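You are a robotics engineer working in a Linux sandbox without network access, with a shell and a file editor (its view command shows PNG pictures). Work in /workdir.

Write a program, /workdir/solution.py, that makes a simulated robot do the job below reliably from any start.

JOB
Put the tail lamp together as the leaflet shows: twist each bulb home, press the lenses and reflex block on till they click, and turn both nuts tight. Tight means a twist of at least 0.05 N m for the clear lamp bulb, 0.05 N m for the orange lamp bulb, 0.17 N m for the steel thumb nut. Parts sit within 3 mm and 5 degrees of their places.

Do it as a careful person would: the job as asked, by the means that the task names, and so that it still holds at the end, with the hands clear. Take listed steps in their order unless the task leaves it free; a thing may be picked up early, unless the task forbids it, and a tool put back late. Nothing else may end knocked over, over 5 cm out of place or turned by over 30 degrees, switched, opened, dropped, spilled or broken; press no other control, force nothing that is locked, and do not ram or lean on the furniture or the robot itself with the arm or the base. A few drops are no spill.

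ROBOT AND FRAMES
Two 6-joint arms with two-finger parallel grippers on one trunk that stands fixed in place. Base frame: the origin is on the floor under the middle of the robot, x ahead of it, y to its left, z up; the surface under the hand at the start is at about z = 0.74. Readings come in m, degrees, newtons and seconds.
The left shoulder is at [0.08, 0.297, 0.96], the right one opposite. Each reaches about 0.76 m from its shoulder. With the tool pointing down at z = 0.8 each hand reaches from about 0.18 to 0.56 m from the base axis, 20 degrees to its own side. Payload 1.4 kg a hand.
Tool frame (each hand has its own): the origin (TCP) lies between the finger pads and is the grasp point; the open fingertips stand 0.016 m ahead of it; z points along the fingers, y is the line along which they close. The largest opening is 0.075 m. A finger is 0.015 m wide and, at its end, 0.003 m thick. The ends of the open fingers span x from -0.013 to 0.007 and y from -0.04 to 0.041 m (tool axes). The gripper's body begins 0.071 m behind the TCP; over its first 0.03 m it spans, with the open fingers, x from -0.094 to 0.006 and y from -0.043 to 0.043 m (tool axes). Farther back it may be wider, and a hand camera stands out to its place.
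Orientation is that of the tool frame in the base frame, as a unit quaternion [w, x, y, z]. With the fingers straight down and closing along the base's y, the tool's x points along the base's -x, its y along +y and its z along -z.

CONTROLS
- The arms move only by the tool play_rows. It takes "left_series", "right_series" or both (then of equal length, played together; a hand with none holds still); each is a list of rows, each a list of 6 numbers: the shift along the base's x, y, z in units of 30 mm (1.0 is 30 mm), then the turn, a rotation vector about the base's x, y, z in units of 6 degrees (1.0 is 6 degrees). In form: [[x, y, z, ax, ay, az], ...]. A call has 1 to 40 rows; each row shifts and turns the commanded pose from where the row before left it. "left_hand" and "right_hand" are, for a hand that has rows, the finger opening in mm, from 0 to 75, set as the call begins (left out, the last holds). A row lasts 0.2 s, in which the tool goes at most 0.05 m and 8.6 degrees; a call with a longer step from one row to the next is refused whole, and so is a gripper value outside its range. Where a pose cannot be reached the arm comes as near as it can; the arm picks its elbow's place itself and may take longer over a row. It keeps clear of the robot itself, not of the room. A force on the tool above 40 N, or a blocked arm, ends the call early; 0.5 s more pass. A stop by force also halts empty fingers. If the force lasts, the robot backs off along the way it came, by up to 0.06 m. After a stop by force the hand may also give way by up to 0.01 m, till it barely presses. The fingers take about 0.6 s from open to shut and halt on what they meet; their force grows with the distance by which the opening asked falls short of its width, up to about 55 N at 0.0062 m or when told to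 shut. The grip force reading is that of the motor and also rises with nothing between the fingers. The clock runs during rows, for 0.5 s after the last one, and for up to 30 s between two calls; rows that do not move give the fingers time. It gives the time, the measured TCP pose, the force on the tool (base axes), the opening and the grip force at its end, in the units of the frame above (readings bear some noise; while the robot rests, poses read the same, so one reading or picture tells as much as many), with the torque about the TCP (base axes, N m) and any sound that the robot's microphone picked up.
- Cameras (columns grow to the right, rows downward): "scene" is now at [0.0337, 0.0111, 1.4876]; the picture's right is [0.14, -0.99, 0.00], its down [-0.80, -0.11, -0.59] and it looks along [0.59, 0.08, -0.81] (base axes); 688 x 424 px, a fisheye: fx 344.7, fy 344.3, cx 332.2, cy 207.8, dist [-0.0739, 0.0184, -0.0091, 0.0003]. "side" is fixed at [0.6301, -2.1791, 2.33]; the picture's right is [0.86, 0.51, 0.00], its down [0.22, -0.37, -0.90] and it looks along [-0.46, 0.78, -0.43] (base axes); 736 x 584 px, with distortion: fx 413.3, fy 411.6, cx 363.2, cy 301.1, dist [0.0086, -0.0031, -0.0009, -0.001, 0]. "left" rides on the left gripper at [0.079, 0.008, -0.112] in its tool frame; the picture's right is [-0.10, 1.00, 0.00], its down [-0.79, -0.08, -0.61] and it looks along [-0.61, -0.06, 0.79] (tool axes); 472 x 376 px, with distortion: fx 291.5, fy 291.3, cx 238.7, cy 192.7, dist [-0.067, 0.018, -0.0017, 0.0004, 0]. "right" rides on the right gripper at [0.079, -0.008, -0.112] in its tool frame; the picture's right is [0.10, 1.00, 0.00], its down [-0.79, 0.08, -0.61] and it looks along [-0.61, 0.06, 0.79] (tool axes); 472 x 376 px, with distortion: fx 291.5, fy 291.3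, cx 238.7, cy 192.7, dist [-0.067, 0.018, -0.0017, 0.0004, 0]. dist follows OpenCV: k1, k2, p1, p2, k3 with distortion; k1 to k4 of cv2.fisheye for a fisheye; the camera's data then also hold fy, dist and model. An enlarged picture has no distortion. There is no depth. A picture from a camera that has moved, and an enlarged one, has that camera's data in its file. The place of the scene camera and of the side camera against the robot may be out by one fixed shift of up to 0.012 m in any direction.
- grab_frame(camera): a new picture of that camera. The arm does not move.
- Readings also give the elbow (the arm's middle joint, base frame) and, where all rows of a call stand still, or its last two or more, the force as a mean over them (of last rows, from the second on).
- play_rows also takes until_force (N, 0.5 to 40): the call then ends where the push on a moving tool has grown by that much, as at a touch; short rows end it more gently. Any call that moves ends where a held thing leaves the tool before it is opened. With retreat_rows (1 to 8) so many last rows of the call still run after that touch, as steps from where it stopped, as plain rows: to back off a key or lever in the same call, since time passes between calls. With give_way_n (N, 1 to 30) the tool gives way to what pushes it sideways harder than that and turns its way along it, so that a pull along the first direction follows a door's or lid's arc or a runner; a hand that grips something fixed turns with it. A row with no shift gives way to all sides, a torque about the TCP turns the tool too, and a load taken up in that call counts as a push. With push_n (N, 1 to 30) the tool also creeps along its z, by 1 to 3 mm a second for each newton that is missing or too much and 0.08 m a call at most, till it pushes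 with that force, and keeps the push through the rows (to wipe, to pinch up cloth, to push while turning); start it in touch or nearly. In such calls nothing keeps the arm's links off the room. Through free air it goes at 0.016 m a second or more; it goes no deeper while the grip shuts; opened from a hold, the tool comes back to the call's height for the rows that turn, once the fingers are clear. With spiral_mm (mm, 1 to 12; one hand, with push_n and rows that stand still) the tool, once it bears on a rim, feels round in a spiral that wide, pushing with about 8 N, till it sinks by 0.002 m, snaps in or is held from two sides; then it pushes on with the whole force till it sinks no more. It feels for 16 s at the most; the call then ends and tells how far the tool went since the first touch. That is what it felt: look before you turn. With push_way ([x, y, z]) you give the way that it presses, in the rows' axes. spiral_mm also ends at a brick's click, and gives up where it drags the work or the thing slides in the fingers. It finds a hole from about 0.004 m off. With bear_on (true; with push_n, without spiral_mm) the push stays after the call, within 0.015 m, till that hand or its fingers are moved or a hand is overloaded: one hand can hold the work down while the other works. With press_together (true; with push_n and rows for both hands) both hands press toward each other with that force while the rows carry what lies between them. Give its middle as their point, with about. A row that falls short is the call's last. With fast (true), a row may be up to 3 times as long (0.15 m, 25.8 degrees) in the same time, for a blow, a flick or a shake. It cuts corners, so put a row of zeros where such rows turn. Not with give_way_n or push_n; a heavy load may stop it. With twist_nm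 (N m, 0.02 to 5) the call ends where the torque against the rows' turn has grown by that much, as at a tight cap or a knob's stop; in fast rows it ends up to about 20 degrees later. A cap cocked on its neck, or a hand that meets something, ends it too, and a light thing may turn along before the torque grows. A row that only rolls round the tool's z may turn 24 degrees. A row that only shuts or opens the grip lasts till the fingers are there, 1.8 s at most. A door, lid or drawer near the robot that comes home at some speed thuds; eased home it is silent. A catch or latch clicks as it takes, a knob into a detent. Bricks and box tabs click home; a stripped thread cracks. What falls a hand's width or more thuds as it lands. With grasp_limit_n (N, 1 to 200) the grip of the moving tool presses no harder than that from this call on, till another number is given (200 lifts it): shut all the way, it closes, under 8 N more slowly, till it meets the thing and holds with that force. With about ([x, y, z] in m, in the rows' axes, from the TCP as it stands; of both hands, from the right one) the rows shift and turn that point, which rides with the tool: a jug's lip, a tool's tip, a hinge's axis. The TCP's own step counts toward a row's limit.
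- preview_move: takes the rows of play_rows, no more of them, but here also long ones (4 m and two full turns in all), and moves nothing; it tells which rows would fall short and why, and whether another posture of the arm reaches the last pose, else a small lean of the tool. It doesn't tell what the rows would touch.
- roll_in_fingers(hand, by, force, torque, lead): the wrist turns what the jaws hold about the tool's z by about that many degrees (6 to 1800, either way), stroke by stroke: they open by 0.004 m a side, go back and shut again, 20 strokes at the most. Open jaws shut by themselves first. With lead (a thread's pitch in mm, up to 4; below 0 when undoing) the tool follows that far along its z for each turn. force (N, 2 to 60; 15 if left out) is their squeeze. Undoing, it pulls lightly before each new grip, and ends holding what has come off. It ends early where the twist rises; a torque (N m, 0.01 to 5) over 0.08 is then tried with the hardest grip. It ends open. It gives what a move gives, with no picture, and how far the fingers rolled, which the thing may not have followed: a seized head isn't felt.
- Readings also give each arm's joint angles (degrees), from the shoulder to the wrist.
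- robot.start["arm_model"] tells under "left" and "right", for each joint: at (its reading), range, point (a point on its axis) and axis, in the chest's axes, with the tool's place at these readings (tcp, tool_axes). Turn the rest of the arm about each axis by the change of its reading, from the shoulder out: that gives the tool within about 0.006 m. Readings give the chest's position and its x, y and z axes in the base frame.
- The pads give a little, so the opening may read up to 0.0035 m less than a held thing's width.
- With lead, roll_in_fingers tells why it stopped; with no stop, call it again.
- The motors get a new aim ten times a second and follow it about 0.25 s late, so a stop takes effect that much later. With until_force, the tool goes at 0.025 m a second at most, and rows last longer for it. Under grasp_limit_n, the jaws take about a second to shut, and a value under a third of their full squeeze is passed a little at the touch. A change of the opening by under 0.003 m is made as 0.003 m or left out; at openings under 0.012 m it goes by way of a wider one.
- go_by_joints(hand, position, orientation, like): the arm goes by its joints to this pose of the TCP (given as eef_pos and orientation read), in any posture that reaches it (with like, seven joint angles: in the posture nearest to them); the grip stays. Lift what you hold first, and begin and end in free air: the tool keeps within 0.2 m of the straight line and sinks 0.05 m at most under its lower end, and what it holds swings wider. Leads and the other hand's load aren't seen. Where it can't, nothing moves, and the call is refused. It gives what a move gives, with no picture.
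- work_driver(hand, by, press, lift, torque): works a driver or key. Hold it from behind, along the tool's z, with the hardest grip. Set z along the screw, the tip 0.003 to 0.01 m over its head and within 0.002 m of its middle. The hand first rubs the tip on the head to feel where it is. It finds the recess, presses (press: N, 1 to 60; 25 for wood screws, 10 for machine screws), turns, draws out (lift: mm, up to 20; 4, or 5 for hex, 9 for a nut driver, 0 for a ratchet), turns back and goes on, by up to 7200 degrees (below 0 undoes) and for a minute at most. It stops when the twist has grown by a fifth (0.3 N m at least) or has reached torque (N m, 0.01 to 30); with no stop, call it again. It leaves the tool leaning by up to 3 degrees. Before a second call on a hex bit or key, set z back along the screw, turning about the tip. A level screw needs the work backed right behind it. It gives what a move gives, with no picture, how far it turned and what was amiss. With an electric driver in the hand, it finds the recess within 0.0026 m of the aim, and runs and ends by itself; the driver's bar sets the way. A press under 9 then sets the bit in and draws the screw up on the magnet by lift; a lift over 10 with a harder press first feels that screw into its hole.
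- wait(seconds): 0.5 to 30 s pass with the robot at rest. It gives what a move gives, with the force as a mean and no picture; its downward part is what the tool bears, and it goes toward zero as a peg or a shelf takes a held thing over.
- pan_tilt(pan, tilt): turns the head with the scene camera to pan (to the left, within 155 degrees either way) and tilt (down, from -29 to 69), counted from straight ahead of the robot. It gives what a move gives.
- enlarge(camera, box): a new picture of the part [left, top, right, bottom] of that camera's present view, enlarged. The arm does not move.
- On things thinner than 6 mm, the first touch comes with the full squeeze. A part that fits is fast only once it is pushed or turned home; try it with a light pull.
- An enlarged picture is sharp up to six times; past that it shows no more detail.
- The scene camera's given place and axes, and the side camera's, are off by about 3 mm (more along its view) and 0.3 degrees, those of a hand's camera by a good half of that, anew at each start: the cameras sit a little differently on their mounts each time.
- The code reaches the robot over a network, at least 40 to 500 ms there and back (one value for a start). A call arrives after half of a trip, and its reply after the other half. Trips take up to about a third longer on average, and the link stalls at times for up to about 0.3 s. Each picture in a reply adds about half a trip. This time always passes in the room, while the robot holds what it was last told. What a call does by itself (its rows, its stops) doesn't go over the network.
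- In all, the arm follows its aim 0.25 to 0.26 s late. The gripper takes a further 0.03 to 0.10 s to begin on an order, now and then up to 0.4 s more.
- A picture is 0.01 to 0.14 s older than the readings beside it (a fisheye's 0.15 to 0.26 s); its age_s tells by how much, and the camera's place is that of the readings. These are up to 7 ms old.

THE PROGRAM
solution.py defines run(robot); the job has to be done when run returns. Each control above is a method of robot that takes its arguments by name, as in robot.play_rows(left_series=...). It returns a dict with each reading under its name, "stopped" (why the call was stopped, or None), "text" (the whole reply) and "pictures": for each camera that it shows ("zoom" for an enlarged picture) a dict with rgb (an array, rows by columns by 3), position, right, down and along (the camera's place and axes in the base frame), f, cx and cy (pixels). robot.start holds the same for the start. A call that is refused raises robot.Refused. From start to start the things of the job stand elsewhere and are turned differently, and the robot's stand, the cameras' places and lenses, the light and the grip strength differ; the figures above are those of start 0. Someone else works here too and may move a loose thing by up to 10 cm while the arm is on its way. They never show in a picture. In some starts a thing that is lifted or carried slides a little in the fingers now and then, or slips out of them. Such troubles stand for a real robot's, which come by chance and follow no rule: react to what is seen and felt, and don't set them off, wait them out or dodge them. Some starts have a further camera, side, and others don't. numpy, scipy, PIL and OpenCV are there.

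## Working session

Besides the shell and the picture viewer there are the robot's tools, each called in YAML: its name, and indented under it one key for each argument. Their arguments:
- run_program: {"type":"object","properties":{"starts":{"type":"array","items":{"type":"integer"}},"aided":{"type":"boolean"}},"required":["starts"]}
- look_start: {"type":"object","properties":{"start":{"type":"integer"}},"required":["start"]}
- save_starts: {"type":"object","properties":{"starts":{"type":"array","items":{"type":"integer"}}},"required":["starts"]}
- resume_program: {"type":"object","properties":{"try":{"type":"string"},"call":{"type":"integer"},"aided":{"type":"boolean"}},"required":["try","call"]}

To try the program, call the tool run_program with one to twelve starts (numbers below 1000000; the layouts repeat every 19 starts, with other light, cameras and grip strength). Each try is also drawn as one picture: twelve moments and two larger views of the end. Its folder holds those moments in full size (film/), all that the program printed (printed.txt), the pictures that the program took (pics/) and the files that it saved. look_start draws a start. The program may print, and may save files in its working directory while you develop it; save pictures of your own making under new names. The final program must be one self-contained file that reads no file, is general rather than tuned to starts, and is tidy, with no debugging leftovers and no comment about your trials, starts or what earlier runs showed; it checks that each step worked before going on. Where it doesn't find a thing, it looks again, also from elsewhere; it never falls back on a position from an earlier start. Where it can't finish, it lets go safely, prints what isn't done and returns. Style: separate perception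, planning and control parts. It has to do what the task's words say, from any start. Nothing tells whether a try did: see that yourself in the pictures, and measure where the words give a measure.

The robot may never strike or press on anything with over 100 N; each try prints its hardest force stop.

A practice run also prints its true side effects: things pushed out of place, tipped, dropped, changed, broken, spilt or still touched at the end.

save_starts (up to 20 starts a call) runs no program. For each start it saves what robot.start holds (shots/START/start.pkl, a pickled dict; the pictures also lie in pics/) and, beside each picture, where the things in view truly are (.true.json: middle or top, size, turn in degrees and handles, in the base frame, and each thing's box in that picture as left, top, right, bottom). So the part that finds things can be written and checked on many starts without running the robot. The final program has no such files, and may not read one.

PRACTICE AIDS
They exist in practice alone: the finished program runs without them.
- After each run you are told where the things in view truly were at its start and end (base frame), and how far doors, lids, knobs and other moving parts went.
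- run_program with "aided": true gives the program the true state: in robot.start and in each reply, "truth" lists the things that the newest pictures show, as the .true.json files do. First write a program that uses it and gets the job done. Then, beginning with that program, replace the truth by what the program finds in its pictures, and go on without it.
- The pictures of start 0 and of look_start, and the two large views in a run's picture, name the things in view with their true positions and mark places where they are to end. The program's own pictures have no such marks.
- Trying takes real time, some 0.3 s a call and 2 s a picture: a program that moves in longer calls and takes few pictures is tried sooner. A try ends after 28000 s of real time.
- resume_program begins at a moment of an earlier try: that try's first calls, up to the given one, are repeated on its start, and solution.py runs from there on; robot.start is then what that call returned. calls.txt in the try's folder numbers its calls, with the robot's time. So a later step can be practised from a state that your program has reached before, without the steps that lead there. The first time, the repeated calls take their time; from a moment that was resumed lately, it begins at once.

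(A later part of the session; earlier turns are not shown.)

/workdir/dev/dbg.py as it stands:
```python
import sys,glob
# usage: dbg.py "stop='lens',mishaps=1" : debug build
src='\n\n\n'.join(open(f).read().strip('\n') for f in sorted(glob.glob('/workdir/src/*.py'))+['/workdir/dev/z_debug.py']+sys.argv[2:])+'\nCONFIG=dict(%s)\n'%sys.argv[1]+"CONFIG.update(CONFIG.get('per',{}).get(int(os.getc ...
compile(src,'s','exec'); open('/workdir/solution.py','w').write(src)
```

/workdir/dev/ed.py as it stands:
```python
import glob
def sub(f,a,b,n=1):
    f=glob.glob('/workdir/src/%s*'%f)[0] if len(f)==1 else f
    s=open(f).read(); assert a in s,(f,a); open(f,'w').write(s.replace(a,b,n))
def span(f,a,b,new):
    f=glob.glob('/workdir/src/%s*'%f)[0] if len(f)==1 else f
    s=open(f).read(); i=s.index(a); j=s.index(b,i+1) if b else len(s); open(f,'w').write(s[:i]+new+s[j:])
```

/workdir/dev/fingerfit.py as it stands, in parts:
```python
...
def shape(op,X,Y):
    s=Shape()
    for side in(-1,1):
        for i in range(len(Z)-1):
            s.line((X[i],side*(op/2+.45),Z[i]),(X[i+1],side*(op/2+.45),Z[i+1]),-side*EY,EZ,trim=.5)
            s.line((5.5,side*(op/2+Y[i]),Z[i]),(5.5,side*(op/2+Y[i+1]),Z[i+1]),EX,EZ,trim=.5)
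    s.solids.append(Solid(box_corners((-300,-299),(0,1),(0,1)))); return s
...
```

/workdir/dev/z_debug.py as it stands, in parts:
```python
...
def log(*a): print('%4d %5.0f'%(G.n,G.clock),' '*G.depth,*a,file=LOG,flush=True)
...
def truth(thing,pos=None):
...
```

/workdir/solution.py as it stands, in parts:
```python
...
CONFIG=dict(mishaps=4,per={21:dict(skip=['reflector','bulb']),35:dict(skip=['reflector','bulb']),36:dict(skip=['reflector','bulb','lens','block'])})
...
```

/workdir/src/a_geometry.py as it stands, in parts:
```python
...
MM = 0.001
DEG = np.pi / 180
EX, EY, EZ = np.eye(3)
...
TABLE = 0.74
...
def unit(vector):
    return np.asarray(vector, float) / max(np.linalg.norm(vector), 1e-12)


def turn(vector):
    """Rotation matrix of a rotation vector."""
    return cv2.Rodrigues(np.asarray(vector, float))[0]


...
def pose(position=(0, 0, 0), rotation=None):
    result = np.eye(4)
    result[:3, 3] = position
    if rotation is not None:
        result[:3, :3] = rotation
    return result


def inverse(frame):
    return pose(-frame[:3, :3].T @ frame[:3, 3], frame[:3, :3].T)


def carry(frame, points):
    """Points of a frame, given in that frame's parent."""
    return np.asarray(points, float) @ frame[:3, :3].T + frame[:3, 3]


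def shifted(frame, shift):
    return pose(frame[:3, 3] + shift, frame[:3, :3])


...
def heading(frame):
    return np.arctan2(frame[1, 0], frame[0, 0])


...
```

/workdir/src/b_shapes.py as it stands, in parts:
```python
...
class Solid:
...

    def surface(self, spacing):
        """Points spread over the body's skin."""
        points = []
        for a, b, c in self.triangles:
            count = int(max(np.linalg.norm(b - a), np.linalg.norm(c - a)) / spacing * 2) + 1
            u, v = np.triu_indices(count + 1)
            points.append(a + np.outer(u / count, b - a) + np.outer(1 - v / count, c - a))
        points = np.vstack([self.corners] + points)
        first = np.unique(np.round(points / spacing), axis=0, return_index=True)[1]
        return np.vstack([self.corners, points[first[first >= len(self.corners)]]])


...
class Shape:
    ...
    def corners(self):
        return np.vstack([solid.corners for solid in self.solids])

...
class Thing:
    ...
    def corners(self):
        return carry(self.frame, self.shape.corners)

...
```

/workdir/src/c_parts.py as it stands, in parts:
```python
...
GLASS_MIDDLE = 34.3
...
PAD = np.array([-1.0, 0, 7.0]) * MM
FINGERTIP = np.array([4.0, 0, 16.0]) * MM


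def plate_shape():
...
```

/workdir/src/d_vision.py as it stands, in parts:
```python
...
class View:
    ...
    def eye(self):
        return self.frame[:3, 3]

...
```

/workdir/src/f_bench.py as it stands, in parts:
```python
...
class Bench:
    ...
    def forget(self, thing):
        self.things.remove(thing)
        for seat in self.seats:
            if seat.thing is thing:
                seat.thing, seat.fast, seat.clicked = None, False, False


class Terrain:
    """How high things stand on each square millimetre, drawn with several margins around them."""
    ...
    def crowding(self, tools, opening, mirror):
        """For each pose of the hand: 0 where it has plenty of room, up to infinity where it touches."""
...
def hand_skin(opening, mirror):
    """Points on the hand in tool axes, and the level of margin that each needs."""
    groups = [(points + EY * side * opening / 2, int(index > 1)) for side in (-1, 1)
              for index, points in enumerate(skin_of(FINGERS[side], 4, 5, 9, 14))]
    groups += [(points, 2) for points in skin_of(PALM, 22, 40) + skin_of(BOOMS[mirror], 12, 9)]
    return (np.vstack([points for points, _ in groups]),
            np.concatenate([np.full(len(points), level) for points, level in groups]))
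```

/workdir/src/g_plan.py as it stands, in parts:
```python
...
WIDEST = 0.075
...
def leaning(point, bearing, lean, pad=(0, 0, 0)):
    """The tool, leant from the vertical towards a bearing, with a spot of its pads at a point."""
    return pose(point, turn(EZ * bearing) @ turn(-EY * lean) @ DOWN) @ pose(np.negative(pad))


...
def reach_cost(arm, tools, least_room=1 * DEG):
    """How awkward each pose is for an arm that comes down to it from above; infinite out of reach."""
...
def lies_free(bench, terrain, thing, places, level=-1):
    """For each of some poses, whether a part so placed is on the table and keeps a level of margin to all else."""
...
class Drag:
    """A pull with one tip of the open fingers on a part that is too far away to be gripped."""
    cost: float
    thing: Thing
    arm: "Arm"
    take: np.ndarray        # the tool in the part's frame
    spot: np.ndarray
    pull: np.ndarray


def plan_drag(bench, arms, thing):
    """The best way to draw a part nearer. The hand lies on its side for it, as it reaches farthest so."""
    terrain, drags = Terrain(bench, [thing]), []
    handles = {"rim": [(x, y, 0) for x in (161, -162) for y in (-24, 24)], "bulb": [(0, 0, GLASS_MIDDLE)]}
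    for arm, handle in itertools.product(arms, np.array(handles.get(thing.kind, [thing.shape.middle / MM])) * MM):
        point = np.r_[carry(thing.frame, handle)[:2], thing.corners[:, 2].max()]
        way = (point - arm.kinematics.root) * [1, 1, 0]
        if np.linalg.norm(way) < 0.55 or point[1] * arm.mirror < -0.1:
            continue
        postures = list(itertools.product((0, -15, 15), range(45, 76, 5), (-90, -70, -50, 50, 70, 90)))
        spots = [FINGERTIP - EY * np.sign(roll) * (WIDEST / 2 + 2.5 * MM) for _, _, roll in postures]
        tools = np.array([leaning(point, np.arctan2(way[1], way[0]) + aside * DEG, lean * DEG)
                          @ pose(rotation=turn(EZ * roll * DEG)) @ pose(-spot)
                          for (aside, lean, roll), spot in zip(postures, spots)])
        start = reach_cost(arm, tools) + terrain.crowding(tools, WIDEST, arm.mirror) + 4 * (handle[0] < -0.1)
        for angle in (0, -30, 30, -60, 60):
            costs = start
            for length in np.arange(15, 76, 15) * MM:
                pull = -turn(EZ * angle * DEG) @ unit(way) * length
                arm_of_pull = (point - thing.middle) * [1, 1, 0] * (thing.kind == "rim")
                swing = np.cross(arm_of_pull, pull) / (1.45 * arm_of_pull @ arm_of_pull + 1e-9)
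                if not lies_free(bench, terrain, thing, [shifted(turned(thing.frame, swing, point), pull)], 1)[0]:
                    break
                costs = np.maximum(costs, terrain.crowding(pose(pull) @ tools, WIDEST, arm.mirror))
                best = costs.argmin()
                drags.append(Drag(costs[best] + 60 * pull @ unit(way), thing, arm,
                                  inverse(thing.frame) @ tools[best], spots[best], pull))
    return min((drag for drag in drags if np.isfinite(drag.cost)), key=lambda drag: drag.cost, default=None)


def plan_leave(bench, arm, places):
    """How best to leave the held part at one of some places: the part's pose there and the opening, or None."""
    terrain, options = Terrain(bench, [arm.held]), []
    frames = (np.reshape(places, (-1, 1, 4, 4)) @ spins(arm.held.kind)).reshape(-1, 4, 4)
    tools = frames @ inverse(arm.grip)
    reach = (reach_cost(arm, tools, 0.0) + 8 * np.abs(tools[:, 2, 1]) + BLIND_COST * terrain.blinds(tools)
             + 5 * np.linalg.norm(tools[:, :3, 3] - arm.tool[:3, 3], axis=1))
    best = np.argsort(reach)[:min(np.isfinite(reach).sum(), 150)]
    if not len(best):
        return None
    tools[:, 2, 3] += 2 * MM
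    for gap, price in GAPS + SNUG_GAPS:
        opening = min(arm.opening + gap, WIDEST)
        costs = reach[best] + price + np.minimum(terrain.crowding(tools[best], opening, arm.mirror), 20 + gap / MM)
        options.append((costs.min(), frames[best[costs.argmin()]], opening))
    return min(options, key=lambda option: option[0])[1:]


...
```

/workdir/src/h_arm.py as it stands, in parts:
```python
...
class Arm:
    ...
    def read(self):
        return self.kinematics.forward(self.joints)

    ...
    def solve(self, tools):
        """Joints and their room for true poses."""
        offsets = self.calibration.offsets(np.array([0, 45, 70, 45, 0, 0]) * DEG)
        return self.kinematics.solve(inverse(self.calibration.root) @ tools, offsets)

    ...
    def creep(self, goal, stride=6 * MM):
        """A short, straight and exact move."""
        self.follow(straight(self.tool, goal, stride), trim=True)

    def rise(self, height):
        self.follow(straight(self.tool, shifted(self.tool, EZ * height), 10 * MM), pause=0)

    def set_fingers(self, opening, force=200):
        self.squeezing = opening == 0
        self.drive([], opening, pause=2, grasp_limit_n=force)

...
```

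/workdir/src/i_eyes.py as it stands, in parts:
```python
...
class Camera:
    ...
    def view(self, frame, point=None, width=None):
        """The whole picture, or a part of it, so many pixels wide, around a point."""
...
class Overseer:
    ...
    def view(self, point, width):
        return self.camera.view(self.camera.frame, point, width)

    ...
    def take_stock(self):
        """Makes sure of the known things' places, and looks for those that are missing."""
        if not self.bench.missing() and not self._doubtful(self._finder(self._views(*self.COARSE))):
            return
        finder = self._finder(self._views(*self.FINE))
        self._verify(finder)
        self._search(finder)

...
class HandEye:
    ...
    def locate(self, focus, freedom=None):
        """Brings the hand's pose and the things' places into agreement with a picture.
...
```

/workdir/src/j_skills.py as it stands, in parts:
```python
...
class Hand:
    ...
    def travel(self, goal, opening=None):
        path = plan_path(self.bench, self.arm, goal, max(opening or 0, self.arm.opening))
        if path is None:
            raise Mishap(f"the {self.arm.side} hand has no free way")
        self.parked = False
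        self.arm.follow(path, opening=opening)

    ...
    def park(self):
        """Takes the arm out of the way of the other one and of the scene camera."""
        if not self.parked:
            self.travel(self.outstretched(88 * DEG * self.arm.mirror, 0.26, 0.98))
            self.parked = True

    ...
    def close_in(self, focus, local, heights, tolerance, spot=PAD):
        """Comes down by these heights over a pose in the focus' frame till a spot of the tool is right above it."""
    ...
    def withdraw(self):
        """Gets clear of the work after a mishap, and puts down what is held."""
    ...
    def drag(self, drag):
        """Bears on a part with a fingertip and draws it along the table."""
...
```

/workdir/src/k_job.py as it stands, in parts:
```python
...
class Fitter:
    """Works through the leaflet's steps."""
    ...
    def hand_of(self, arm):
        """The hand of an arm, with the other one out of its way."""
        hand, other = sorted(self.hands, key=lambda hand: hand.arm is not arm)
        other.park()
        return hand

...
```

```bash
cd /workdir && cat dev/plan_test.py; cat dev/lib.py | head -60; cat /tmp/p1 /tmp/p2 | cut -c1-420
```

```text
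exec(open('/workdir/dev/lib.py').read())
class A:
    def __init__(s,side): s.side=side; s.kinematics=Kinematics(side); s.mirror=s.kinematics.mirror; s.solve=s.kinematics.solve; s.forward=s.kinematics.forward
def lean(T): return round(float(np.arctan2(-T[2,0],-T[2,2])/DEG))
def bench_of(s):
    W=pickle.load(open(f'/workdir/data/w{s}.pkl','rb')); b=Bench(); b.table=W['table']; b.leaflet=W['leaflet']; b.things=[Thing(k,SHAPES[k],F,colour=c) for k,c,F in W['things']]; return b
arms=[A(s) for s in SIDES]
def play(s,b):
    out=[]; t0=time.time(); n=0; tm=0; P=Planner(b,arms)
    for step in b.steps:
        out.append('|'+step[0].kind[:2]); k=0
        while any(not x.thing for x in step):
            k+=1; t1=time.time(); h=P.prepare() or P.next_move([x for x in step if not x.thing]); tm=max(tm,time.time()-t1)
            if h is None or k>14:
                x=[x for x in step if not x.thing][0]; c=[t for t in b.loose if (t.kind,t.colour)==(x.kind,x.colour)]; out.append('NONE(%s%s)'%(x.name,c[0].middle[:2].round(2).tolist() if c else ' unseen'))
                if not c: break
                t=c[0]
            elif isinstance(h,Drag):
                t=h.thing; p=carry(t.frame@h.take,h.spot); a=(p-t.middle)*[1,1,0]*(t.kind=='rim'); t.frame=shifted(turned(t.frame,np.cross(a,h.pull)/(1.45*a@a+1e-9),p),h.pull); out.append('DRAG%.0f'%(np.linalg.norm(h.pull)*1e3)); continue
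            else:
                n+=1; t=h.thing; x=h.seat
                if t.kind!=step[0].kind: out.append('MOVE-%s%.0f'%(t.kind,np.linalg.norm(h.place[:3,3]-t.position)*1e3))
                elif V or max(lean(t.frame@h.take),lean(h.place@h.leave))>45 or (x and x.base=='plate' and h.cost>9) or abs(h.grasp.width-.048)<1e-4: out.append('%s%d>%d%s%s'%(h.arm.side[0].upper(),lean(t.frame@h.take),lean(h.place@h.leave),'t' if not x else 'k' if x.base=='rack' else '(%.0f)'%(h.cost-3),'E'*(abs(h.grasp.width-.048)<1e-4)))
                else: out[-1]+='.' if x and x.base=='plate' else 't'
                t.frame=h.place
            if x and x.base=='plate':
                x.thing=t; t.frame=b.place_of(x,x.levels.home)
                if t.kind in('bulb','nut'):
                    k_=plan_stroke(b,arms,t,*TWISTS[t.kind][:2]); out[-1]+=('~%d'%(round((k_.start-k_.end)/DEG)) if k_.start-k_.end<95*DEG else '') if k_ else '~NONE'
                if t.kind in('lens','block'):
                    k_=plan_press(b,arms,t,carry(t.frame,EZ*t.shape.corners[:,2].max())); out[-1]+='' if k_ else '!NONE'
    print(s,'%.0fs/%.0f'%(time.time()-t0,tm),n,*out,flush=True)
V='v' in sys.argv
if __name__=='__main__':
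  for s in [int(a) for a in sys.argv[1:] if a.isdigit()] or range(19): play(s,bench_of(s))
import os; os.environ['OMP_NUM_THREADS']='1'; os.environ['OPENBLAS_NUM_THREADS']='1'
import glob,pickle,time,sys,json
for f in sorted(glob.glob('/workdir/src/*.py')): exec(compile(open(f).read(),f,'exec'))
np.set_printoptions(precision=1,suppress=True,linewidth=200)
cv2.setNumThreads(1)
def cam_frame(p):
    U,_,V=np.linalg.svd(np.stack([p['right'],p['down'],p['along']],1)); return pose(p['position'],U@V)
def read_pose(r,s):
    w,x,y,z=r[s+'_orientation']; return pose(r[s+'_eef_pos'],Rotation.from_quat([x,y,z,w]).as_matrix())
SETS=[*range(19,37),56]
def load(s): return pickle.load(open(f'/workdir/data/s{s}.pkl','rb'))
def overlay(view,things,screens=(),k=1,colour=(0,255,0),im=None):
    if im is None: im=cv2.resize(np.ascontiguousarray(view.rgb[...,::-1]).astype(np.uint8),None,fx=k,fy=k,interpolation=cv2.INTER_CUBIC if k>1 else cv2.INTER_AREA)
    o=Outline(view,things,screens)
    for p in (view.project(o.points)[0]+.5)*k-.5: cv2.circle(im,(int(round(p[0])),int(round(p[1]))),0 if k<2 else 1,colour,-1)
    return im
def grid(ims,cols):
    H=max(i.shape[0] for i in ims); W=max(i.shape[1] for i in ims); M=np.zeros((-(-len(ims)//cols)*H,cols*W,3),np.uint8)
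    for k,i in enumerate(ims): M[k//cols*H:k//cols*H+i.shape[0],k%cols*W:k%cols*W+i.shape[1]]=i
    return M
0 24s/7 18 |re.... |bu. |bu... |le.t. |le.t. |bl. |ri. |nu.~84.
1 29s/6 21 |re.... |but. |bu..t. |le.t. |le.t. |bl. |ri. |nu.~88t.
2 27s/7 20 |re... L50>50(4) |but. |bu..t. |le.. |le.t L50>50(4) |bl. |ri. |nu.~80 L50>50t.
3 27s/6 23 |re MOVE-block226 MOVE-plate37.... |bu MOVE-lens180 R50>-30(7) |bu..t. |le. L55>55(10) |le. R50>50t. |bl. |rit R35>35(6) |nu.~80t.
4 26s/6 19 |re.... |bu L20>10tE. |bu... |le.t. |le.t. |bl. |ri. |nu.~80.
5 31s/8 20 |re.... |bu. |bu.t.t. |le.t. |le.t. |bl. |ri. |nu.~80.
6 22s/6 20 |re.... |bu. |bu.. R-30>50(4) |le.. |le.t. |bl. |ritt. |nu.~92 L50>50t.
7 35s/8 20 |re.... |but. |bu. R-30>50(4)t. |le.t. |le.t. |bl. |ri. |nu.~80.
8 41s/7 22 |re MOVE-lens335 MOVE-plate37.... |but. |but.t.~92t. |le.. |le. R50>50(14) |bl. |ri R50>50(5) |nu..~44
9 35s/7 24 |re MOVE-lens94 MOVE-nut269 MOVE-plate37... L50>50(4) |bu R10>0tE. |bu.t.t L-30>50(3) |le.t L45>45(6) |le R55>55(6)t. |bl R35>35(9) |ri. |nu.~84 R50>50(4)
10 35s/9 20 |re MOVE-plate37... NONE(TAIL reflector unseen) |bu. |bu..t. |le.t. |le R60>60t. DRAG75 R55>55(15) |bl DRAG75 DRAG45 DRAG75 DRAG75 DRAG75 DRAG75 NONE(reflex block[0.43, -0.09]) |rit. |nu.t.~84
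11 39s/9 19 |re.... |but. |bu.. R10>0tE. |le. R50>50t. |le.. |bl. |ri. |nu..
12 27s/6 21 |re.... |but. |bu. L-30>50(4)t. |le.t. |le.t. |bl. |ri. |nu.~80t.
13 29s/7 17 |re...t. |bu R35>-45(6) |bu.. DRAG75 R50>-30(6) |le.. |le.. |bl. |ri. |nu..~80
14 31s/7 18 |re... L50>50(6) |but. |bu.t R-30>50(3) R35>-45(7) |le.. |le. R40>40(6) |bl R45>45(9) |ri. |nu..~84
15 40s/8 18 |re.... |bu. |bu.t.t. |le.. |le.. |bl. |ri. |nu..
16 30s/6 23 |re MOVE-lens216 MOVE-plate37.... |but. |but. L40>10tE. NONE(BACK bulb unseen) |le. R55>55(11) |le.t L50>50(5) |bl. |rit. |nu.~76t.
17 38s/7 21 |re.... |bu R35>-45(6) |bu.t.t. |le.t. |le. R55>55t. |bl. |ri. |nu.~80 DRAG75t.
18 31s/9 17 |re.... |bu. |bu..t. |le.. |le.. |bl. |ri. |nu. L50>50(5)
```

```bash
cd /workdir && cat > exp/drag1.py <<'E'
def _hook(bench, arm, thing, over):
    terrain = Terrain(bench, [thing])
    handle = (0, 0, GLASS_MIDDLE*MM) if thing.kind == 'bulb' else thing.shape.middle
    point = np.r_[carry(thing.frame, handle)[:2], thing.corners[:, 2].max()]
    way = unit((point - arm.kinematics.root) * [1, 1, 0]); point = point + way*over
    postures = list(itertools.product((0, -8, 8), range(60, 76, 2), (-90, -70, -50, -40, 40, 50, 70, 90)))
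    spots = [FINGERTIP - EY * np.sign(roll) * (WIDEST / 2 + 2.5 * MM) for _, _, roll in postures]
    tools = np.array([leaning(point, np.arctan2(way[1], way[0]) + aside * DEG, lean * DEG) @ pose(rotation=turn(EZ * roll * DEG)) @ pose(-spot) for (aside, lean, roll), spot in zip(postures, spots)])
    slope = np.array([-t[2,:3] @ unit([0, .27*np.sign(p[2]), 1]) for t, p in zip(tools, postures)])
    cost = .3*reach_cost(arm, tools) + .3*terrain.crowding(tools, WIDEST, arm.mirror) - 20*slope
    b = cost.argmin(); log('hook', postures[b], 'slope %.0f' % (np.arcsin(slope[b])/DEG), cost[b])
    return Drag(0, thing, arm, inverse(thing.frame) @ tools[b], spots[b], -way*25*MM)
def _cant(hand, thing, lean, roll):
    arm = hand.arm
    handle = (0, 0, GLASS_MIDDLE*MM) if thing.kind == 'bulb' else thing.shape.middle
    point = carry(thing.frame, handle); way = unit((point - arm.kinematics.root) * [1, 1, 0])
    opening = {'nut': 31, 'bulb': 33}[thing.kind]*MM
    tool = leaning(point, np.arctan2(way[1], way[0]), lean*DEG) @ pose(rotation=turn(EZ*roll*DEG)) @ pose(-PAD)
    low = carry(tool, hand_skin(opening, arm.mirror)[0])[:, 2].min() - TABLE
    up = EZ - tool[:3,1]*tool[2,1]; tool = shifted(tool, up/up[2]*(0.5*MM-low))
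    log('cant', lean, roll, 'raise %.1f' % (-low*1e3), 'room %.1f' % (arm.solve(tool)[1]/DEG), arm.solve(tool)[0]/DEG)
    take = inverse(thing.frame) @ tool
    hand.travel(shifted(tool, EZ*40*MM), opening); hand.eye.locate(thing)
    hand.close_in(thing, take, np.array([28, 26, 24]) * MM, 2 * MM)
    hand.close_in(thing, take, np.array([1, 0, 0]) * MM, 1.2 * MM)
    arm.set_fingers(0, 12); log('opening %.1f' % (arm.opening*1e3)); hand.eye.view(); log(truth(thing))
    arm.creep(shifted(arm.tool, -way*25*MM + EZ*MM)); hand.eye.view(); log(truth(thing))
    arm.set_fingers(opening); arm.rise(35*MM); hand.bench.forget(thing)
def _fetch(self, seats):
    for kind, how, *a in CONFIG['plan']:
        self.park(); self.overseer.take_stock()
        far = lambda t: min(np.linalg.norm((t.middle - arm.kinematics.root)[:2]) for arm in self.arms)
        thing = max((t for t in self.bench.things if t.kind == kind), key=far)
        arm = min(self.arms, key=lambda arm: np.linalg.norm(thing.middle - arm.kinematics.root))
        log('TRY', kind, how, a, thing.middle*1e3, 'far %.0f' % (far(thing)*1e3), 'head %.0f' % (heading(thing.frame @ pose(rotation=turn(-EY*np.pi/2)))/DEG))
        hand = self.hand_of(arm)
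        try:
            if how == 'hook': hand.drag(_hook(self.bench, arm, thing, a[0]*MM))
            elif how == 'cant': _cant(hand, thing, *a)
        except Mishap as m: log('MISHAP', m); hand.withdraw()
    raise _Stop
Fitter.fetch = _fetch
E
python dev/dbg.py "mishaps=3,per={36:dict(plan=[('nut','hook',13)]*4+[('nut','no')]),55:dict(plan=[('nut','cant',58,32),('nut','cant',58,-36),('nut','cant',60,40),('nut','cant',55,25),('nut','no')]),32:dict(plan=[('bulb','hook',8)]*4+[('bulb','no')]),51:dict(plan=[('bulb','cant',58,32),('bulb','cant',58,-36),('bulb','cant',60,40),('bulb','cant',55,25),('bulb','no')])}" exp/drag1.py
```

```text
(no output)
```

run_program:
  starts: [36,55,32,51]
  aided: true

```text
start 36: the program ran to its end; ended at 190 s after 111 calls; force stops 0; side effects: none; picture: runs/030_start36/film.png
truly, at the start (base frame, m): lamp back plate middle [0.538, -0.031, 0.758], turned -92.0 degrees; lamp reflector middle [0.421, 0.346, 0.751], turned -172.0 degrees; lamp reflector middle [0.447, 0.233, 0.751], turned 65.0 degrees; lamp reflector middle [0.581, 0.364, 0.751], turned 15.0 degrees; lamp reflector middle [0.604, 0.213, 0.751], turned -96.0 degrees; lamp rim middle [0.656, -0.049, 0.746], turned -88.0 degrees; clear lamp bulb middle [0.427, -0.207, 0.751], turned -164.0 degrees; orange lamp bulb middle [0.498, -0.296, 0.751], turned -100.0 degrees; clear lamp bulb middle [0.366, 0.053, 0.751], turned 8.0 degrees; clear lamp bulb middle [0.437, 0.165, 0.751], turned 134.0 degrees; red lens middle [0.687, -0.4, 0.769], turned -60.0 degrees; orange lens middle [0.402, -0.313, 0.769], turned 131.0 degrees; clear lens middle [0.467, -0.458, 0.769], turned -83.0 degrees; red lens middle [0.59, -0.28, 0.769],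 turned -2.0 degrees; red reflex block middle [0.381, -0.119, 0.753], turned -166.0 degrees; steel thumb nut middle [0.378, 0.184, 0.748], turned 159.0 degrees
truly, at the end (base frame, m): lamp back plate middle [0.538, -0.031, 0.758], turned -92.0 degrees; lamp reflector middle [0.421, 0.346, 0.751], turned -172.0 degrees; lamp reflector middle [0.447, 0.233, 0.751], turned 65.0 degrees; lamp reflector middle [0.581, 0.364, 0.751], turned 15.0 degrees; lamp reflector middle [0.604, 0.213, 0.751], turned -96.0 degrees; lamp rim middle [0.656, -0.049, 0.746], turned -88.0 degrees; clear lamp bulb middle [0.427, -0.207, 0.751], turned -164.0 degrees; orange lamp bulb middle [0.498, -0.296, 0.751], turned -100.0 degrees; clear lamp bulb middle [0.366, 0.053, 0.751], turned 8.0 degrees; clear lamp bulb middle [0.437, 0.165, 0.751], turned 134.0 degrees; red lens middle [0.687, -0.4, 0.769], turned -60.0 degrees; orange lens middle [0.402, -0.313, 0.769], turned 131.0 degrees; clear lens middle [0.467, -0.458, 0.769], turned -83.0 degrees; red lens middle [0.59, -0.28, 0.769], turned -2.0 degrees; red reflex block middle [0.381, -0.119, 0.753], turned -166.0 degrees; steel thumb nut middle [0.378, 0.184, 0.748], turned 159.0 degrees

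start 55: the program ran to its end; ended at 239 s after 131 calls; force stops 0; side effects: none; picture: runs/030_start55/film.png
truly, at the start (base frame, m): lamp back plate middle [0.538, -0.031, 0.758], turned -92.0 degrees; lamp reflector middle [0.421, 0.346, 0.751], turned -172.0 degrees; lamp reflector middle [0.447, 0.233, 0.751], turned 65.0 degrees; lamp reflector middle [0.581, 0.364, 0.751], turned 15.0 degrees; lamp reflector middle [0.604, 0.213, 0.751], turned -96.0 degrees; lamp rim middle [0.656, -0.049, 0.746], turned -88.0 degrees; clear lamp bulb middle [0.427, -0.207, 0.751], turned -164.0 degrees; orange lamp bulb middle [0.498, -0.296, 0.751], turned -100.0 degrees; clear lamp bulb middle [0.366, 0.053, 0.751], turned 8.0 degrees; clear lamp bulb middle [0.437, 0.165, 0.751], turned 134.0 degrees; red lens middle [0.687, -0.4, 0.769], turned -60.0 degrees; orange lens middle [0.402, -0.313, 0.769], turned 131.0 degrees; clear lens middle [0.467, -0.458, 0.769], turned -83.0 degrees; red lens middle [0.59, -0.28, 0.769], turned -2.0 degrees; red reflex block middle [0.381, -0.119, 0.753], turned -166.0 degrees; steel thumb nut middle [0.378, 0.184, 0.748], turned 159.0 degrees
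truly, at the end (base frame, m): lamp back plate middle [0.538, -0.031, 0.758], turned -92.0 degrees; lamp reflector middle [0.421, 0.346, 0.751], turned -172.0 degrees; lamp reflector middle [0.447, 0.233, 0.751], turned 65.0 degrees; lamp reflector middle [0.581, 0.364, 0.751], turned 15.0 degrees; lamp reflector middle [0.605, 0.199, 0.751], turned -98.0 degrees; lamp rim middle [0.656, -0.049, 0.746], turned -88.0 degrees; clear lamp bulb middle [0.427, -0.207, 0.751], turned -164.0 degrees; orange lamp bulb middle [0.498, -0.296, 0.751], turned -100.0 degrees; clear lamp bulb middle [0.366, 0.053, 0.751], turned 8.0 degrees; clear lamp bulb middle [0.437, 0.165, 0.751], turned 134.0 degrees; red lens middle [0.687, -0.4, 0.769], turned -60.0 degrees; orange lens middle [0.402, -0.313, 0.769], turned 131.0 degrees; clear lens middle [0.467, -0.458, 0.769], turned -83.0 degrees; red lens middle [0.59, -0.28, 0.769], turned -2.0 degrees; red reflex block middle [0.381, -0.119, 0.753], turned -166.0 degrees; steel thumb nut middle [0.378, 0.184, 0.748], turned 159.0 degrees

start 32: the program ran to its end; ended at 195 s after 108 calls; force stops 0; side effects: none; picture: runs/030_start32/film.png
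truly, at the start (base frame, m): lamp back plate middle [0.475, -0.249, 0.758], turned -95.0 degrees; lamp reflector middle [0.332, -0.087, 0.751], turned 95.0 degrees; lamp reflector middle [0.502, 0.115, 0.751], turned 164.0 degrees; lamp reflector middle [0.657, 0.173, 0.751], turned 51.0 degrees; lamp reflector middle [0.545, 0.221, 0.751], turned -128.0 degrees; lamp rim middle [0.602, -0.264, 0.746], turned -86.0 degrees; clear lamp bulb middle [0.328, 0.051, 0.751], turned -164.0 degrees; orange lamp bulb middle [0.325, -0.247, 0.751], turned 114.0 degrees; clear lamp bulb middle [0.691, 0.058, 0.751], turned 117.0 degrees; clear lamp bulb middle [0.435, 0.01, 0.751], turned 119.0 degrees; red lens middle [0.565, -0.545, 0.769], turned 139.0 degrees; orange lens middle [0.342, -0.344, 0.769], turned 177.0 degrees; clear lens middle [0.379, -0.635, 0.769], turned -170.0 degrees; red lens middle [0.352, -0.506, 0.769], turned 40.0 degrees; red reflex block middle [0.456, -0.556, 0.753], turned -123.0 degrees; steel thumb nut middle [0.378, 0.117, 0.748], turned -75.0 degrees
truly, at the end (base frame, m): lamp back plate middle [0.475, -0.249, 0.758], turned -95.0 degrees; lamp reflector middle [0.332, -0.087, 0.751], turned 95.0 degrees; lamp reflector middle [0.502, 0.115, 0.751], turned 164.0 degrees; lamp reflector middle [0.657, 0.173, 0.751], turned 51.0 degrees; lamp reflector middle [0.545, 0.221, 0.751], turned -128.0 degrees; lamp rim middle [0.602, -0.264, 0.746], turned -86.0 degrees; clear lamp bulb middle [0.328, 0.051, 0.751], turned -164.0 degrees; orange lamp bulb middle [0.325, -0.247, 0.751], turned 114.0 degrees; clear lamp bulb middle [0.656, 0.102, 0.751], turned -45.0 degrees; clear lamp bulb middle [0.435, 0.01, 0.751], turned 119.0 degrees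; red lens middle [0.565, -0.545, 0.769], turned 139.0 degrees; orange lens middle [0.342, -0.344, 0.769], turned 177.0 degrees; clear lens middle [0.379, -0.635, 0.769], turned -170.0 degrees; red lens middle [0.352, -0.506, 0.769], turned 40.0 degrees; red reflex block middle [0.456, -0.556, 0.753], turned -123.0 degrees; steel thumb nut middle [0.378, 0.117, 0.748], turned -75.0 degrees

start 51: the program ran to its end; ended at 205 s after 131 calls; force stops 0; side effects: none; picture: runs/030_start51/film.png
truly, at the start (base frame, m): lamp back plate middle [0.475, -0.249, 0.758], turned -95.0 degrees; lamp reflector middle [0.332, -0.087, 0.751], turned 95.0 degrees; lamp reflector middle [0.502, 0.115, 0.751], turned 164.0 degrees; lamp reflector middle [0.657, 0.173, 0.751], turned 51.0 degrees; lamp reflector middle [0.545, 0.221, 0.751], turned -128.0 degrees; lamp rim middle [0.602, -0.264, 0.746], turned -86.0 degrees; clear lamp bulb middle [0.328, 0.051, 0.751], turned -164.0 degrees; orange lamp bulb middle [0.325, -0.247, 0.751], turned 114.0 degrees; clear lamp bulb middle [0.691, 0.058, 0.751], turned 117.0 degrees; clear lamp bulb middle [0.435, 0.01, 0.751], turned 119.0 degrees; red lens middle [0.565, -0.545, 0.769], turned 139.0 degrees; orange lens middle [0.342, -0.344, 0.769], turned 177.0 degrees; clear lens middle [0.379, -0.635, 0.769], turned -170.0 degrees; red lens middle [0.352, -0.506, 0.769], turned 40.0 degrees; red reflex block middle [0.456, -0.556, 0.753], turned -123.0 degrees; steel thumb nut middle [0.378, 0.117, 0.748], turned -75.0 degrees
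truly, at the end (base frame, m): lamp back plate middle [0.475, -0.249, 0.758], turned -95.0 degrees; lamp reflector middle [0.332, -0.087, 0.751], turned 95.0 degrees; lamp reflector middle [0.498, 0.116, 0.751], turned 167.0 degrees; lamp reflector middle [0.657, 0.173, 0.751], turned 51.0 degrees; lamp reflector middle [0.545, 0.243, 0.751], turned -132.0 degrees; lamp rim middle [0.602, -0.264, 0.746], turned -86.0 degrees; clear lamp bulb middle [0.328, 0.051, 0.751], turned -164.0 degrees; orange lamp bulb middle [0.325, -0.247, 0.751], turned 114.0 degrees; clear lamp bulb middle [0.628, 0.134, 0.751], turned -99.0 degrees; clear lamp bulb middle [0.435, 0.01, 0.751], turned 119.0 degrees; red lens middle [0.565, -0.545, 0.769], turned 139.0 degrees; orange lens middle [0.342, -0.344, 0.769], turned 177.0 degrees; clear lens middle [0.379, -0.635, 0.769], turned -170.0 degrees; red lens middle [0.352, -0.506, 0.769], turned 40.0 degrees; red reflex block middle [0.456, -0.556, 0.753], turned -123.0 degrees; steel thumb nut middle [0.378, 0.117, 0.748], turned -75.0 degrees
```

```bash
cd /workdir && for s in 36 55 32 51; do echo == $s; dev/lg 030:$s 0 999 'TRY|hook|cant|opening|MISHAP|push \[-2|  T\[|!!'; grep -A12 Traceback runs/030_start$s/log.txt; done
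```

```text
== 36
31 TRY nut hook [13] [769.9 253.4 747.8] far 711 head -1
31 hook (0, 62, 40) slope 18 -5.018320903235464
41 push [-2. 0.1 -4.] [-1.4 -0.4 -1.4] [3.4, -1.1, 3.8]
52 TRY nut hook [13] [745.9 255.4 747.8] far 687 head 0
52 hook (0, 60, 40) slope 20 -6.115252675457365
62 push [-2. 0.1 -4.] [-2.8 -0.3 -2.1] [2.2, -1.0, 4.2]
73 TRY nut hook [13] [719.7 256.3 747.8] far 661 head 1
73 hook (8, 60, 40) slope 20 -6.189235999451155
81 push [-2. 0.1 -4.] [0.5 -0.1 -0.4] [4.4, -0.3, 4.9]
92 TRY nut hook [13] [696.7 256.1 747.8] far 638 head -0
92 hook (8, 60, 40) slope 20 -6.201248430237925
100 push [-2. 0.1 -4.] [0.3 0.2 -0.5] [3.5, -0.5, 3.2]
111 TRY nut no [] [674.3 256.7 747.8] far 616 head -0
== 55
31 TRY nut cant [58, 32] [782.6 252. 747.8] far 724 head -1
31 cant 58 32 raise 10.7 room 3.9 [-6.6 81.1 41.6 -0.6 2.2 30.6]
42 opening 0.0
56 TRY nut cant [58, -36] [778.9 270.3 747.8] far 720 head 0
56 cant 58 -36 raise 11.3 room 8.4 [0.6 76.9 50.5 -5.3 -2.5 -34.4]
67 opening 0.3
81 TRY nut cant [60, 40] [778.5 259. 747.8] far 720 head 0
81 cant 60 40 raise 12.0 room 8.8 [-7.6 78. 51.4 -8.9 3.9 38.]
92 opening 0.0
106 TRY nut cant [55, 25] [779.3 265.8 747.8] far 720 head 0
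106 cant 55 25 raise 9.3 room 2.0 [-5.5 82.2 37.8 5.6 2.5 23.6]
117 opening 0.0
131 TRY nut no [] [780.2 266.1 747.8] far 721 head 1
== 32
32 TRY bulb hook [8] [692.8 54.5 751.4] far 679 head -141
32 hook (8, 60, 40) slope 20 -6.174908738226601
53 TRY bulb hook [8] [684.5 64.5 751.4] far 667 head -142
53 hook (8, 60, 40) slope 20 -6.191464797643331
72 TRY bulb hook [8] [675.4 75.8 751.4] far 655 head -140
72 hook (8, 60, 40) slope 20 -6.198822674540043
91 TRY bulb hook [8] [666.5 86.4 751.4] far 643 head -141
91 hook (8, 60, 40) slope 20 -6.202028921459993
108 TRY bulb no [] [657.7 99. 751.4] far 631 head -141
== 51
32 TRY bulb cant [58, 32] [689.8 56. 751.4] far 675 head -141
32 cant 58 32 raise 5.7 room 16.6 [-24.4 68.9 66.9 -13.8 2.1 30.6]
40 MISHAP the bulb does not show where it should be
52 TRY bulb cant [58, -36] [689.2 76. 751.4] far 668 head -163
52 cant 58 -36 raise 6.4 room 19.2 [-16.9 67.2 72.2 -17. -2.9 -34.5]
67 opening 25.3
68 T[-344.6 186.7 11.] tilt 81 est[-344.9 184.9 11.4]
70 T[-350.4 161.1 11.] tilt 80 est[-344.9 184.9 11.4]
81 TRY bulb cant [60, 40] [664.8 84.5 751.4] far 642 head -163
81 cant 60 40 raise 7.1 room 25.8 [-24. 62.2 85.4 -27.1 3.2 37.8]
94 opening 25.0
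95 T[-351.7 165. 12.] tilt 78 est[-354.6 156.1 11.4]
97 T[-356.8 142.4 12.] tilt 78 est[-354.6 156.1 11.4]
108 TRY bulb cant [55, 25] [648.4 124.6 751.4] far 614 head 164
108 cant 55 25 raise 4.3 room 28.4 [-19.1 57.3 90.5 -22.3 1.9 23.3]
117 opening 24.6
118 T[-389.8 141.6 11.] tilt 81 est[-391.5 139. 11.4]
120 T[-394.9 119. 11.] tilt 80 est[-391.5 139. 11.4]
131 TRY bulb no [] [626.5 131.7 751.4] far 591 head 164
```

```bash
cd /workdir && python - <<'E'
exec(open('dev/ed.py').read())
span('g','def plan_drag','def plan_leave','''def plan_drag(bench, arms, thing):
    """The best way to draw a part nearer. The hand is canted for it, as it reaches farthest so."""
    terrain, drags = Terrain(bench, [thing]), []
    postures = np.array(list(itertools.product((0, -8, 8), range(54, 73, 2), (-90, -70, -50, -40, 40, 50, 70, 90))))
    spots = FINGERTIP - np.outer(np.sign(postures[:, 2]), EY) * (WIDEST / 2 + 2.5 * MM)
    for arm, body in itertools.product(arms, thing.shape.solids[-2 if thing.kind == "rim" else -1:]):
        middle = np.r_[carry(thing.frame, body.middle)[:2], thing.corners[:, 2].max()]
        way = (middle - arm.kinematics.root) * [1, 1, 0]
        if np.linalg.norm(way) < 0.6 or middle[1] * arm.mirror < -0.1:
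            continue
        point = middle + unit(way) * (body.extent(unit(way) @ thing.frame[:3, :3]) + 3 * MM)
        tools = np.array([leaning(point, np.arctan2(way[1], way[0]) + aside, lean)
                          @ pose(rotation=turn(EZ * roll)) @ pose(-spot)
                          for (aside, lean, roll), spot in zip(postures * DEG, spots)])
        slope = -tools[:, 2, 2] - FINGER_TAPER * np.abs(tools[:, 2, 1])
        for angle in (0, -25, 25):
            costs = reach_cost(arm, tools) - 60 * slope
            crowding = terrain.crowding(tools, WIDEST, arm.mirror)
            for length in np.arange(15, 61, 15) * MM:
                pull = -turn(EZ * angle * DEG) @ unit(way) * length
                if not lies_free(bench, terrain, thing, shifted(thing.frame, pull), 1)[0]:
                    break
                crowding = np.maximum(crowding, terrain.crowding(pose(pull) @ tools, WIDEST, arm.mirror))
                best = (costs + crowding).argmin()
                drags.append(Drag(costs[best] + crowding[best] + 150 * pull @ unit(way), thing, arm,
                                  inverse(thing.frame) @ tools[best], spots[best], pull))
    return min((drag for drag in drags if np.isfinite(drag.cost)), key=lambda drag: drag.cost, default=None)


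''')
sub('g','"""A pull with one tip of the open fingers on a part that is too far away to be gripped."""','"""A pull with one tip of the open fingers, hooked over a part that is too far away to be gripped."""')
sub('c','FINGERTIP = np.array([4.0, 0, 16.0]) * MM\n','FINGERTIP = np.array([4.0, 0, 16.0]) * MM\nFINGER_TAPER = 0.27\n')
sub('b','''    def surface(self, spacing):''','''    def extent(self, way):
        """How far the body reaches from its middle along a direction."""
        return (-(self.normals @ self.middle + self.offsets) / np.maximum(self.normals @ way, 1e-6)).min()

    def surface(self, spacing):''')
E
dev/lg 029:36 395 430 ; dev/lg 029:36 0 225 'PICK|INSERT|MOUTH|STIR|nut.*T\[' | head -20
```

```text
395 locate r nut x4 sup 0.93/0.65 n60 [0.3 0.8 0.2] [0.1 -0. 0.1] slide [-0.2 -0.1 0. -0.2] 
397 locate r nut x1 sup 0.93/0.70 n60 [-0.3 0.7 0.1] [-0. 0.1 0.2] slide [1. 0.7 0. 0.8] 
399 locate r nut x1 sup 0.93/0.67 n61 [0.1 -1. -0.2] [-0. -0. -0.1] slide [0.1 0.2 0. -0.1] 
399 close_in -> [0.1 -1. 22.8] [-0.4 0.4 -0.2]
401 locate r nut x1 sup 0.91/0.65 n65 [0.1 -0.4 0.3] [0. 0.1 -0.1] slide [-0.3 -0.2 0. 0.1] 
403 locate r nut x1 sup 0.93/0.72 n64 [-0.6 1.4 -0.5] [-0.1 -0. 0.1] slide [-0.2 -0.3 0. -0.4] 
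405 locate r nut x4 sup 0.92/0.65 n66 [0.2 0.2 0.6] [-0. -0. 0.] slide [-0.3 -0.8 0. 0.6] 
405 close_in -> [0.5 0.3 0.9] [-0.1 -0.1 0.5]
408 inspect nut x4 sup 0.57 [-0.2 0. 0.2] [-0. -0. 0.] op 19.9 T far 
408 INSERT right right nut
410 locate r plate x1 sup 0.96/0.95 n550 [-0.1 -0.6 -0.7] [0.1 -0.2 -0.1] slide [-0.4 0.1 0. 0.] 
411 inspect nut x4 sup 0.57 [-0.1 0.1 0.2] [-0.1 0.3 0.] op 19.9 T far 
411 close_in -> [0.4 -0.8 56.6] [0.1 0.3 0.3]
411 _PASS_MOUTH right
413 locate r plate x1 sup 0.94/0.96 n509 [0. -0.5 0.1] [0. -0.2 -0.1] slide [-0.2 -0. 0. 0.1] 
415 locate r plate x1 sup 0.93/0.95 n519 [0.1 0.2 -0.3] [-0.1 -0.2 0.] slide [-0. -0. 0. -0.] 
415 close_in -> [0.9 0.5 2.9] [-0. 0.4 0.1]
417 locate r plate x1 sup 0.93/0.95 n502 [-0.2 0.5 0.1] [-0. -0.1 -0.] slide [-0.1 -0.1 0. -0.] 
418 inspect nut x4 sup 0.55 [-0.3 0. 0.2] [-0.1 0.2 0.] op 19.4 T far 
420 locate r plate x1 sup 0.93/0.95 n506 [-0.1 -0. 0.2] [0. -0. -0.] slide [-0.1 -0. 0. 0.] 
422 locate r plate x1 sup 0.93/0.94 n504 [-0. 0. 0.3] [-0.1 -0. 0.1] slide [0.1 0. 0. -0.] 
424 locate r plate x1 sup 0.94/0.95 n500 [0.2 0.4 0.5] [0. -0. 0.1] slide [0.1 0. 0. -0.] 
426 locate r plate x1 sup 0.94/0.96 n501 [-0.3 0.9 0.2] [-0. 0. -0.] slide [0. 0. 0. 0.] 
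426 MISHAP the nut sticks on its way down
427 PUT_DOWN right
31 PICK right grey rim [657.7 -49.4 745.8] lean 35 > 35 lamp rim cost 8.6 q [8.9 68.8 52.5 24.1 -3.6 5.5]
42 INSERT right lamp rim
47 _PASS_MOUTH right
67 PICK left grey nut [380. 183.4 747.8] lean 20 > 20 left nut cost 5.1 q [-20.2 25.8 129.6 4.7 -0.6 1.5]
76 inspect nut x4 sup 0.72 [0.2 0.1 -0.4] [-0.3 -2.6 0.1] op 20.6 T[-211.3 -167.5 31.] tilt 1 est[-210.7 -168.8 31.7] 
76 INSERT left left nut
79 inspect nut x1 sup 0.77 [0.1 -0. -0.2] [-0.3 0.2 0.1] op 20.6 T[-166.1 0.2 70.] tilt 2 est[-166. -0.3 69.8] 
81 _PASS_MOUTH left
92 inspect nut x4 sup 0.74 [0.1 0. -0.1] [0. -0.3 -0.] op 20.6 T[-168.1 0.1 44.] tilt 3 est[-167.4 -0.1 43.] 
98 locate l nut x1 sup 0.95/0.86 n59 [-1. -0.4 -0.9] [0. 0.1 0.1] slide [-0.4 -0.1 -1. 0.] T[-168.1 1.1 38.] tilt 0 est[-168.2 -0.7 37.8] 
```

```bash
cd /workdir && dev/lg 029:36 366 394 ;python dev/replay.py 029:36 76 399 408 418 426 raw && cp view/a.png view/b.png
```

```text
366 take_stock calls 8 missing [] head [32.4 -2.1 1476.8] real 607 cpu 31
366 PICK left grey nut [737.6 255.9 747.8] lean 50 > 50 [440. -140.] cost 11.6 q [-4.6 73.6 51.1 5.7 3.6 -3.1]
368 locate l nut x4 sup 0.64/0.64 n53 [-4.4 -2.7 4.9] [-0.3 -0.1 -0.] slide [0.1 0. 0. 0.3] 
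370 locate l nut x4 sup 0.68/0.68 n54 [-0.8 1.4 2.1] [0.1 -0.2 0.] slide [0. -0.1 0. 0.] 
372 locate l nut x4 sup 0.74/0.74 n53 [-0.4 2.6 -0.2] [0. -0. 0.] slide [0. -0.5 0. -1.1] 
374 locate l nut x4 sup 0.73/0.73 n54 [0.1 -1.6 -0.] [-0. 0. 0.] slide [0.1 0.9 0. 0.2] 
374 close_in -> [1.7 -3.8 24.5] [-0. 0.1 -0.1]
376 locate l nut x1 sup 0.77/0.77 n50 [0.3 -0.8 1.1] [0. -0.1 0.] slide [-0.1 0.2 0. 0.2] 
378 locate l nut x1 sup 0.77/0.77 n50 [-0.1 1.1 -6.3] [-0. -0.2 0.] slide [0.1 -0.2 0. -0.3] 
380 locate l nut x1 sup 0.87/0.87 n52 [0.2 0.5 -1.2] [-0. -0. 0.] slide [-0. -0.1 0. 0.1] 
380 close_in -> [1.4 0.3 -2.9] [0. -1.1 -0.3]
383 inspect nut x1 sup 0.72 [0. 0. 0.] [0. 0. 0.] op 20.6 T far 
383 PUT_DOWN left
391 take_stock calls 2 missing [] head [32.4 -2.1 1476.8] real 634 cpu 33
391 PICK right grey nut [444.3 -140. 747.8] lean 15 > 15 right nut cost 4.9 q [22.5 41.5 100.1 23.6 0.3 -0.6]
393 locate r nut x1 sup 0.94/0.68 n58 [1. -1.2 0.] [0.3 0. -0.2] slide [0.4 -1.5 0. 1.4] 
```

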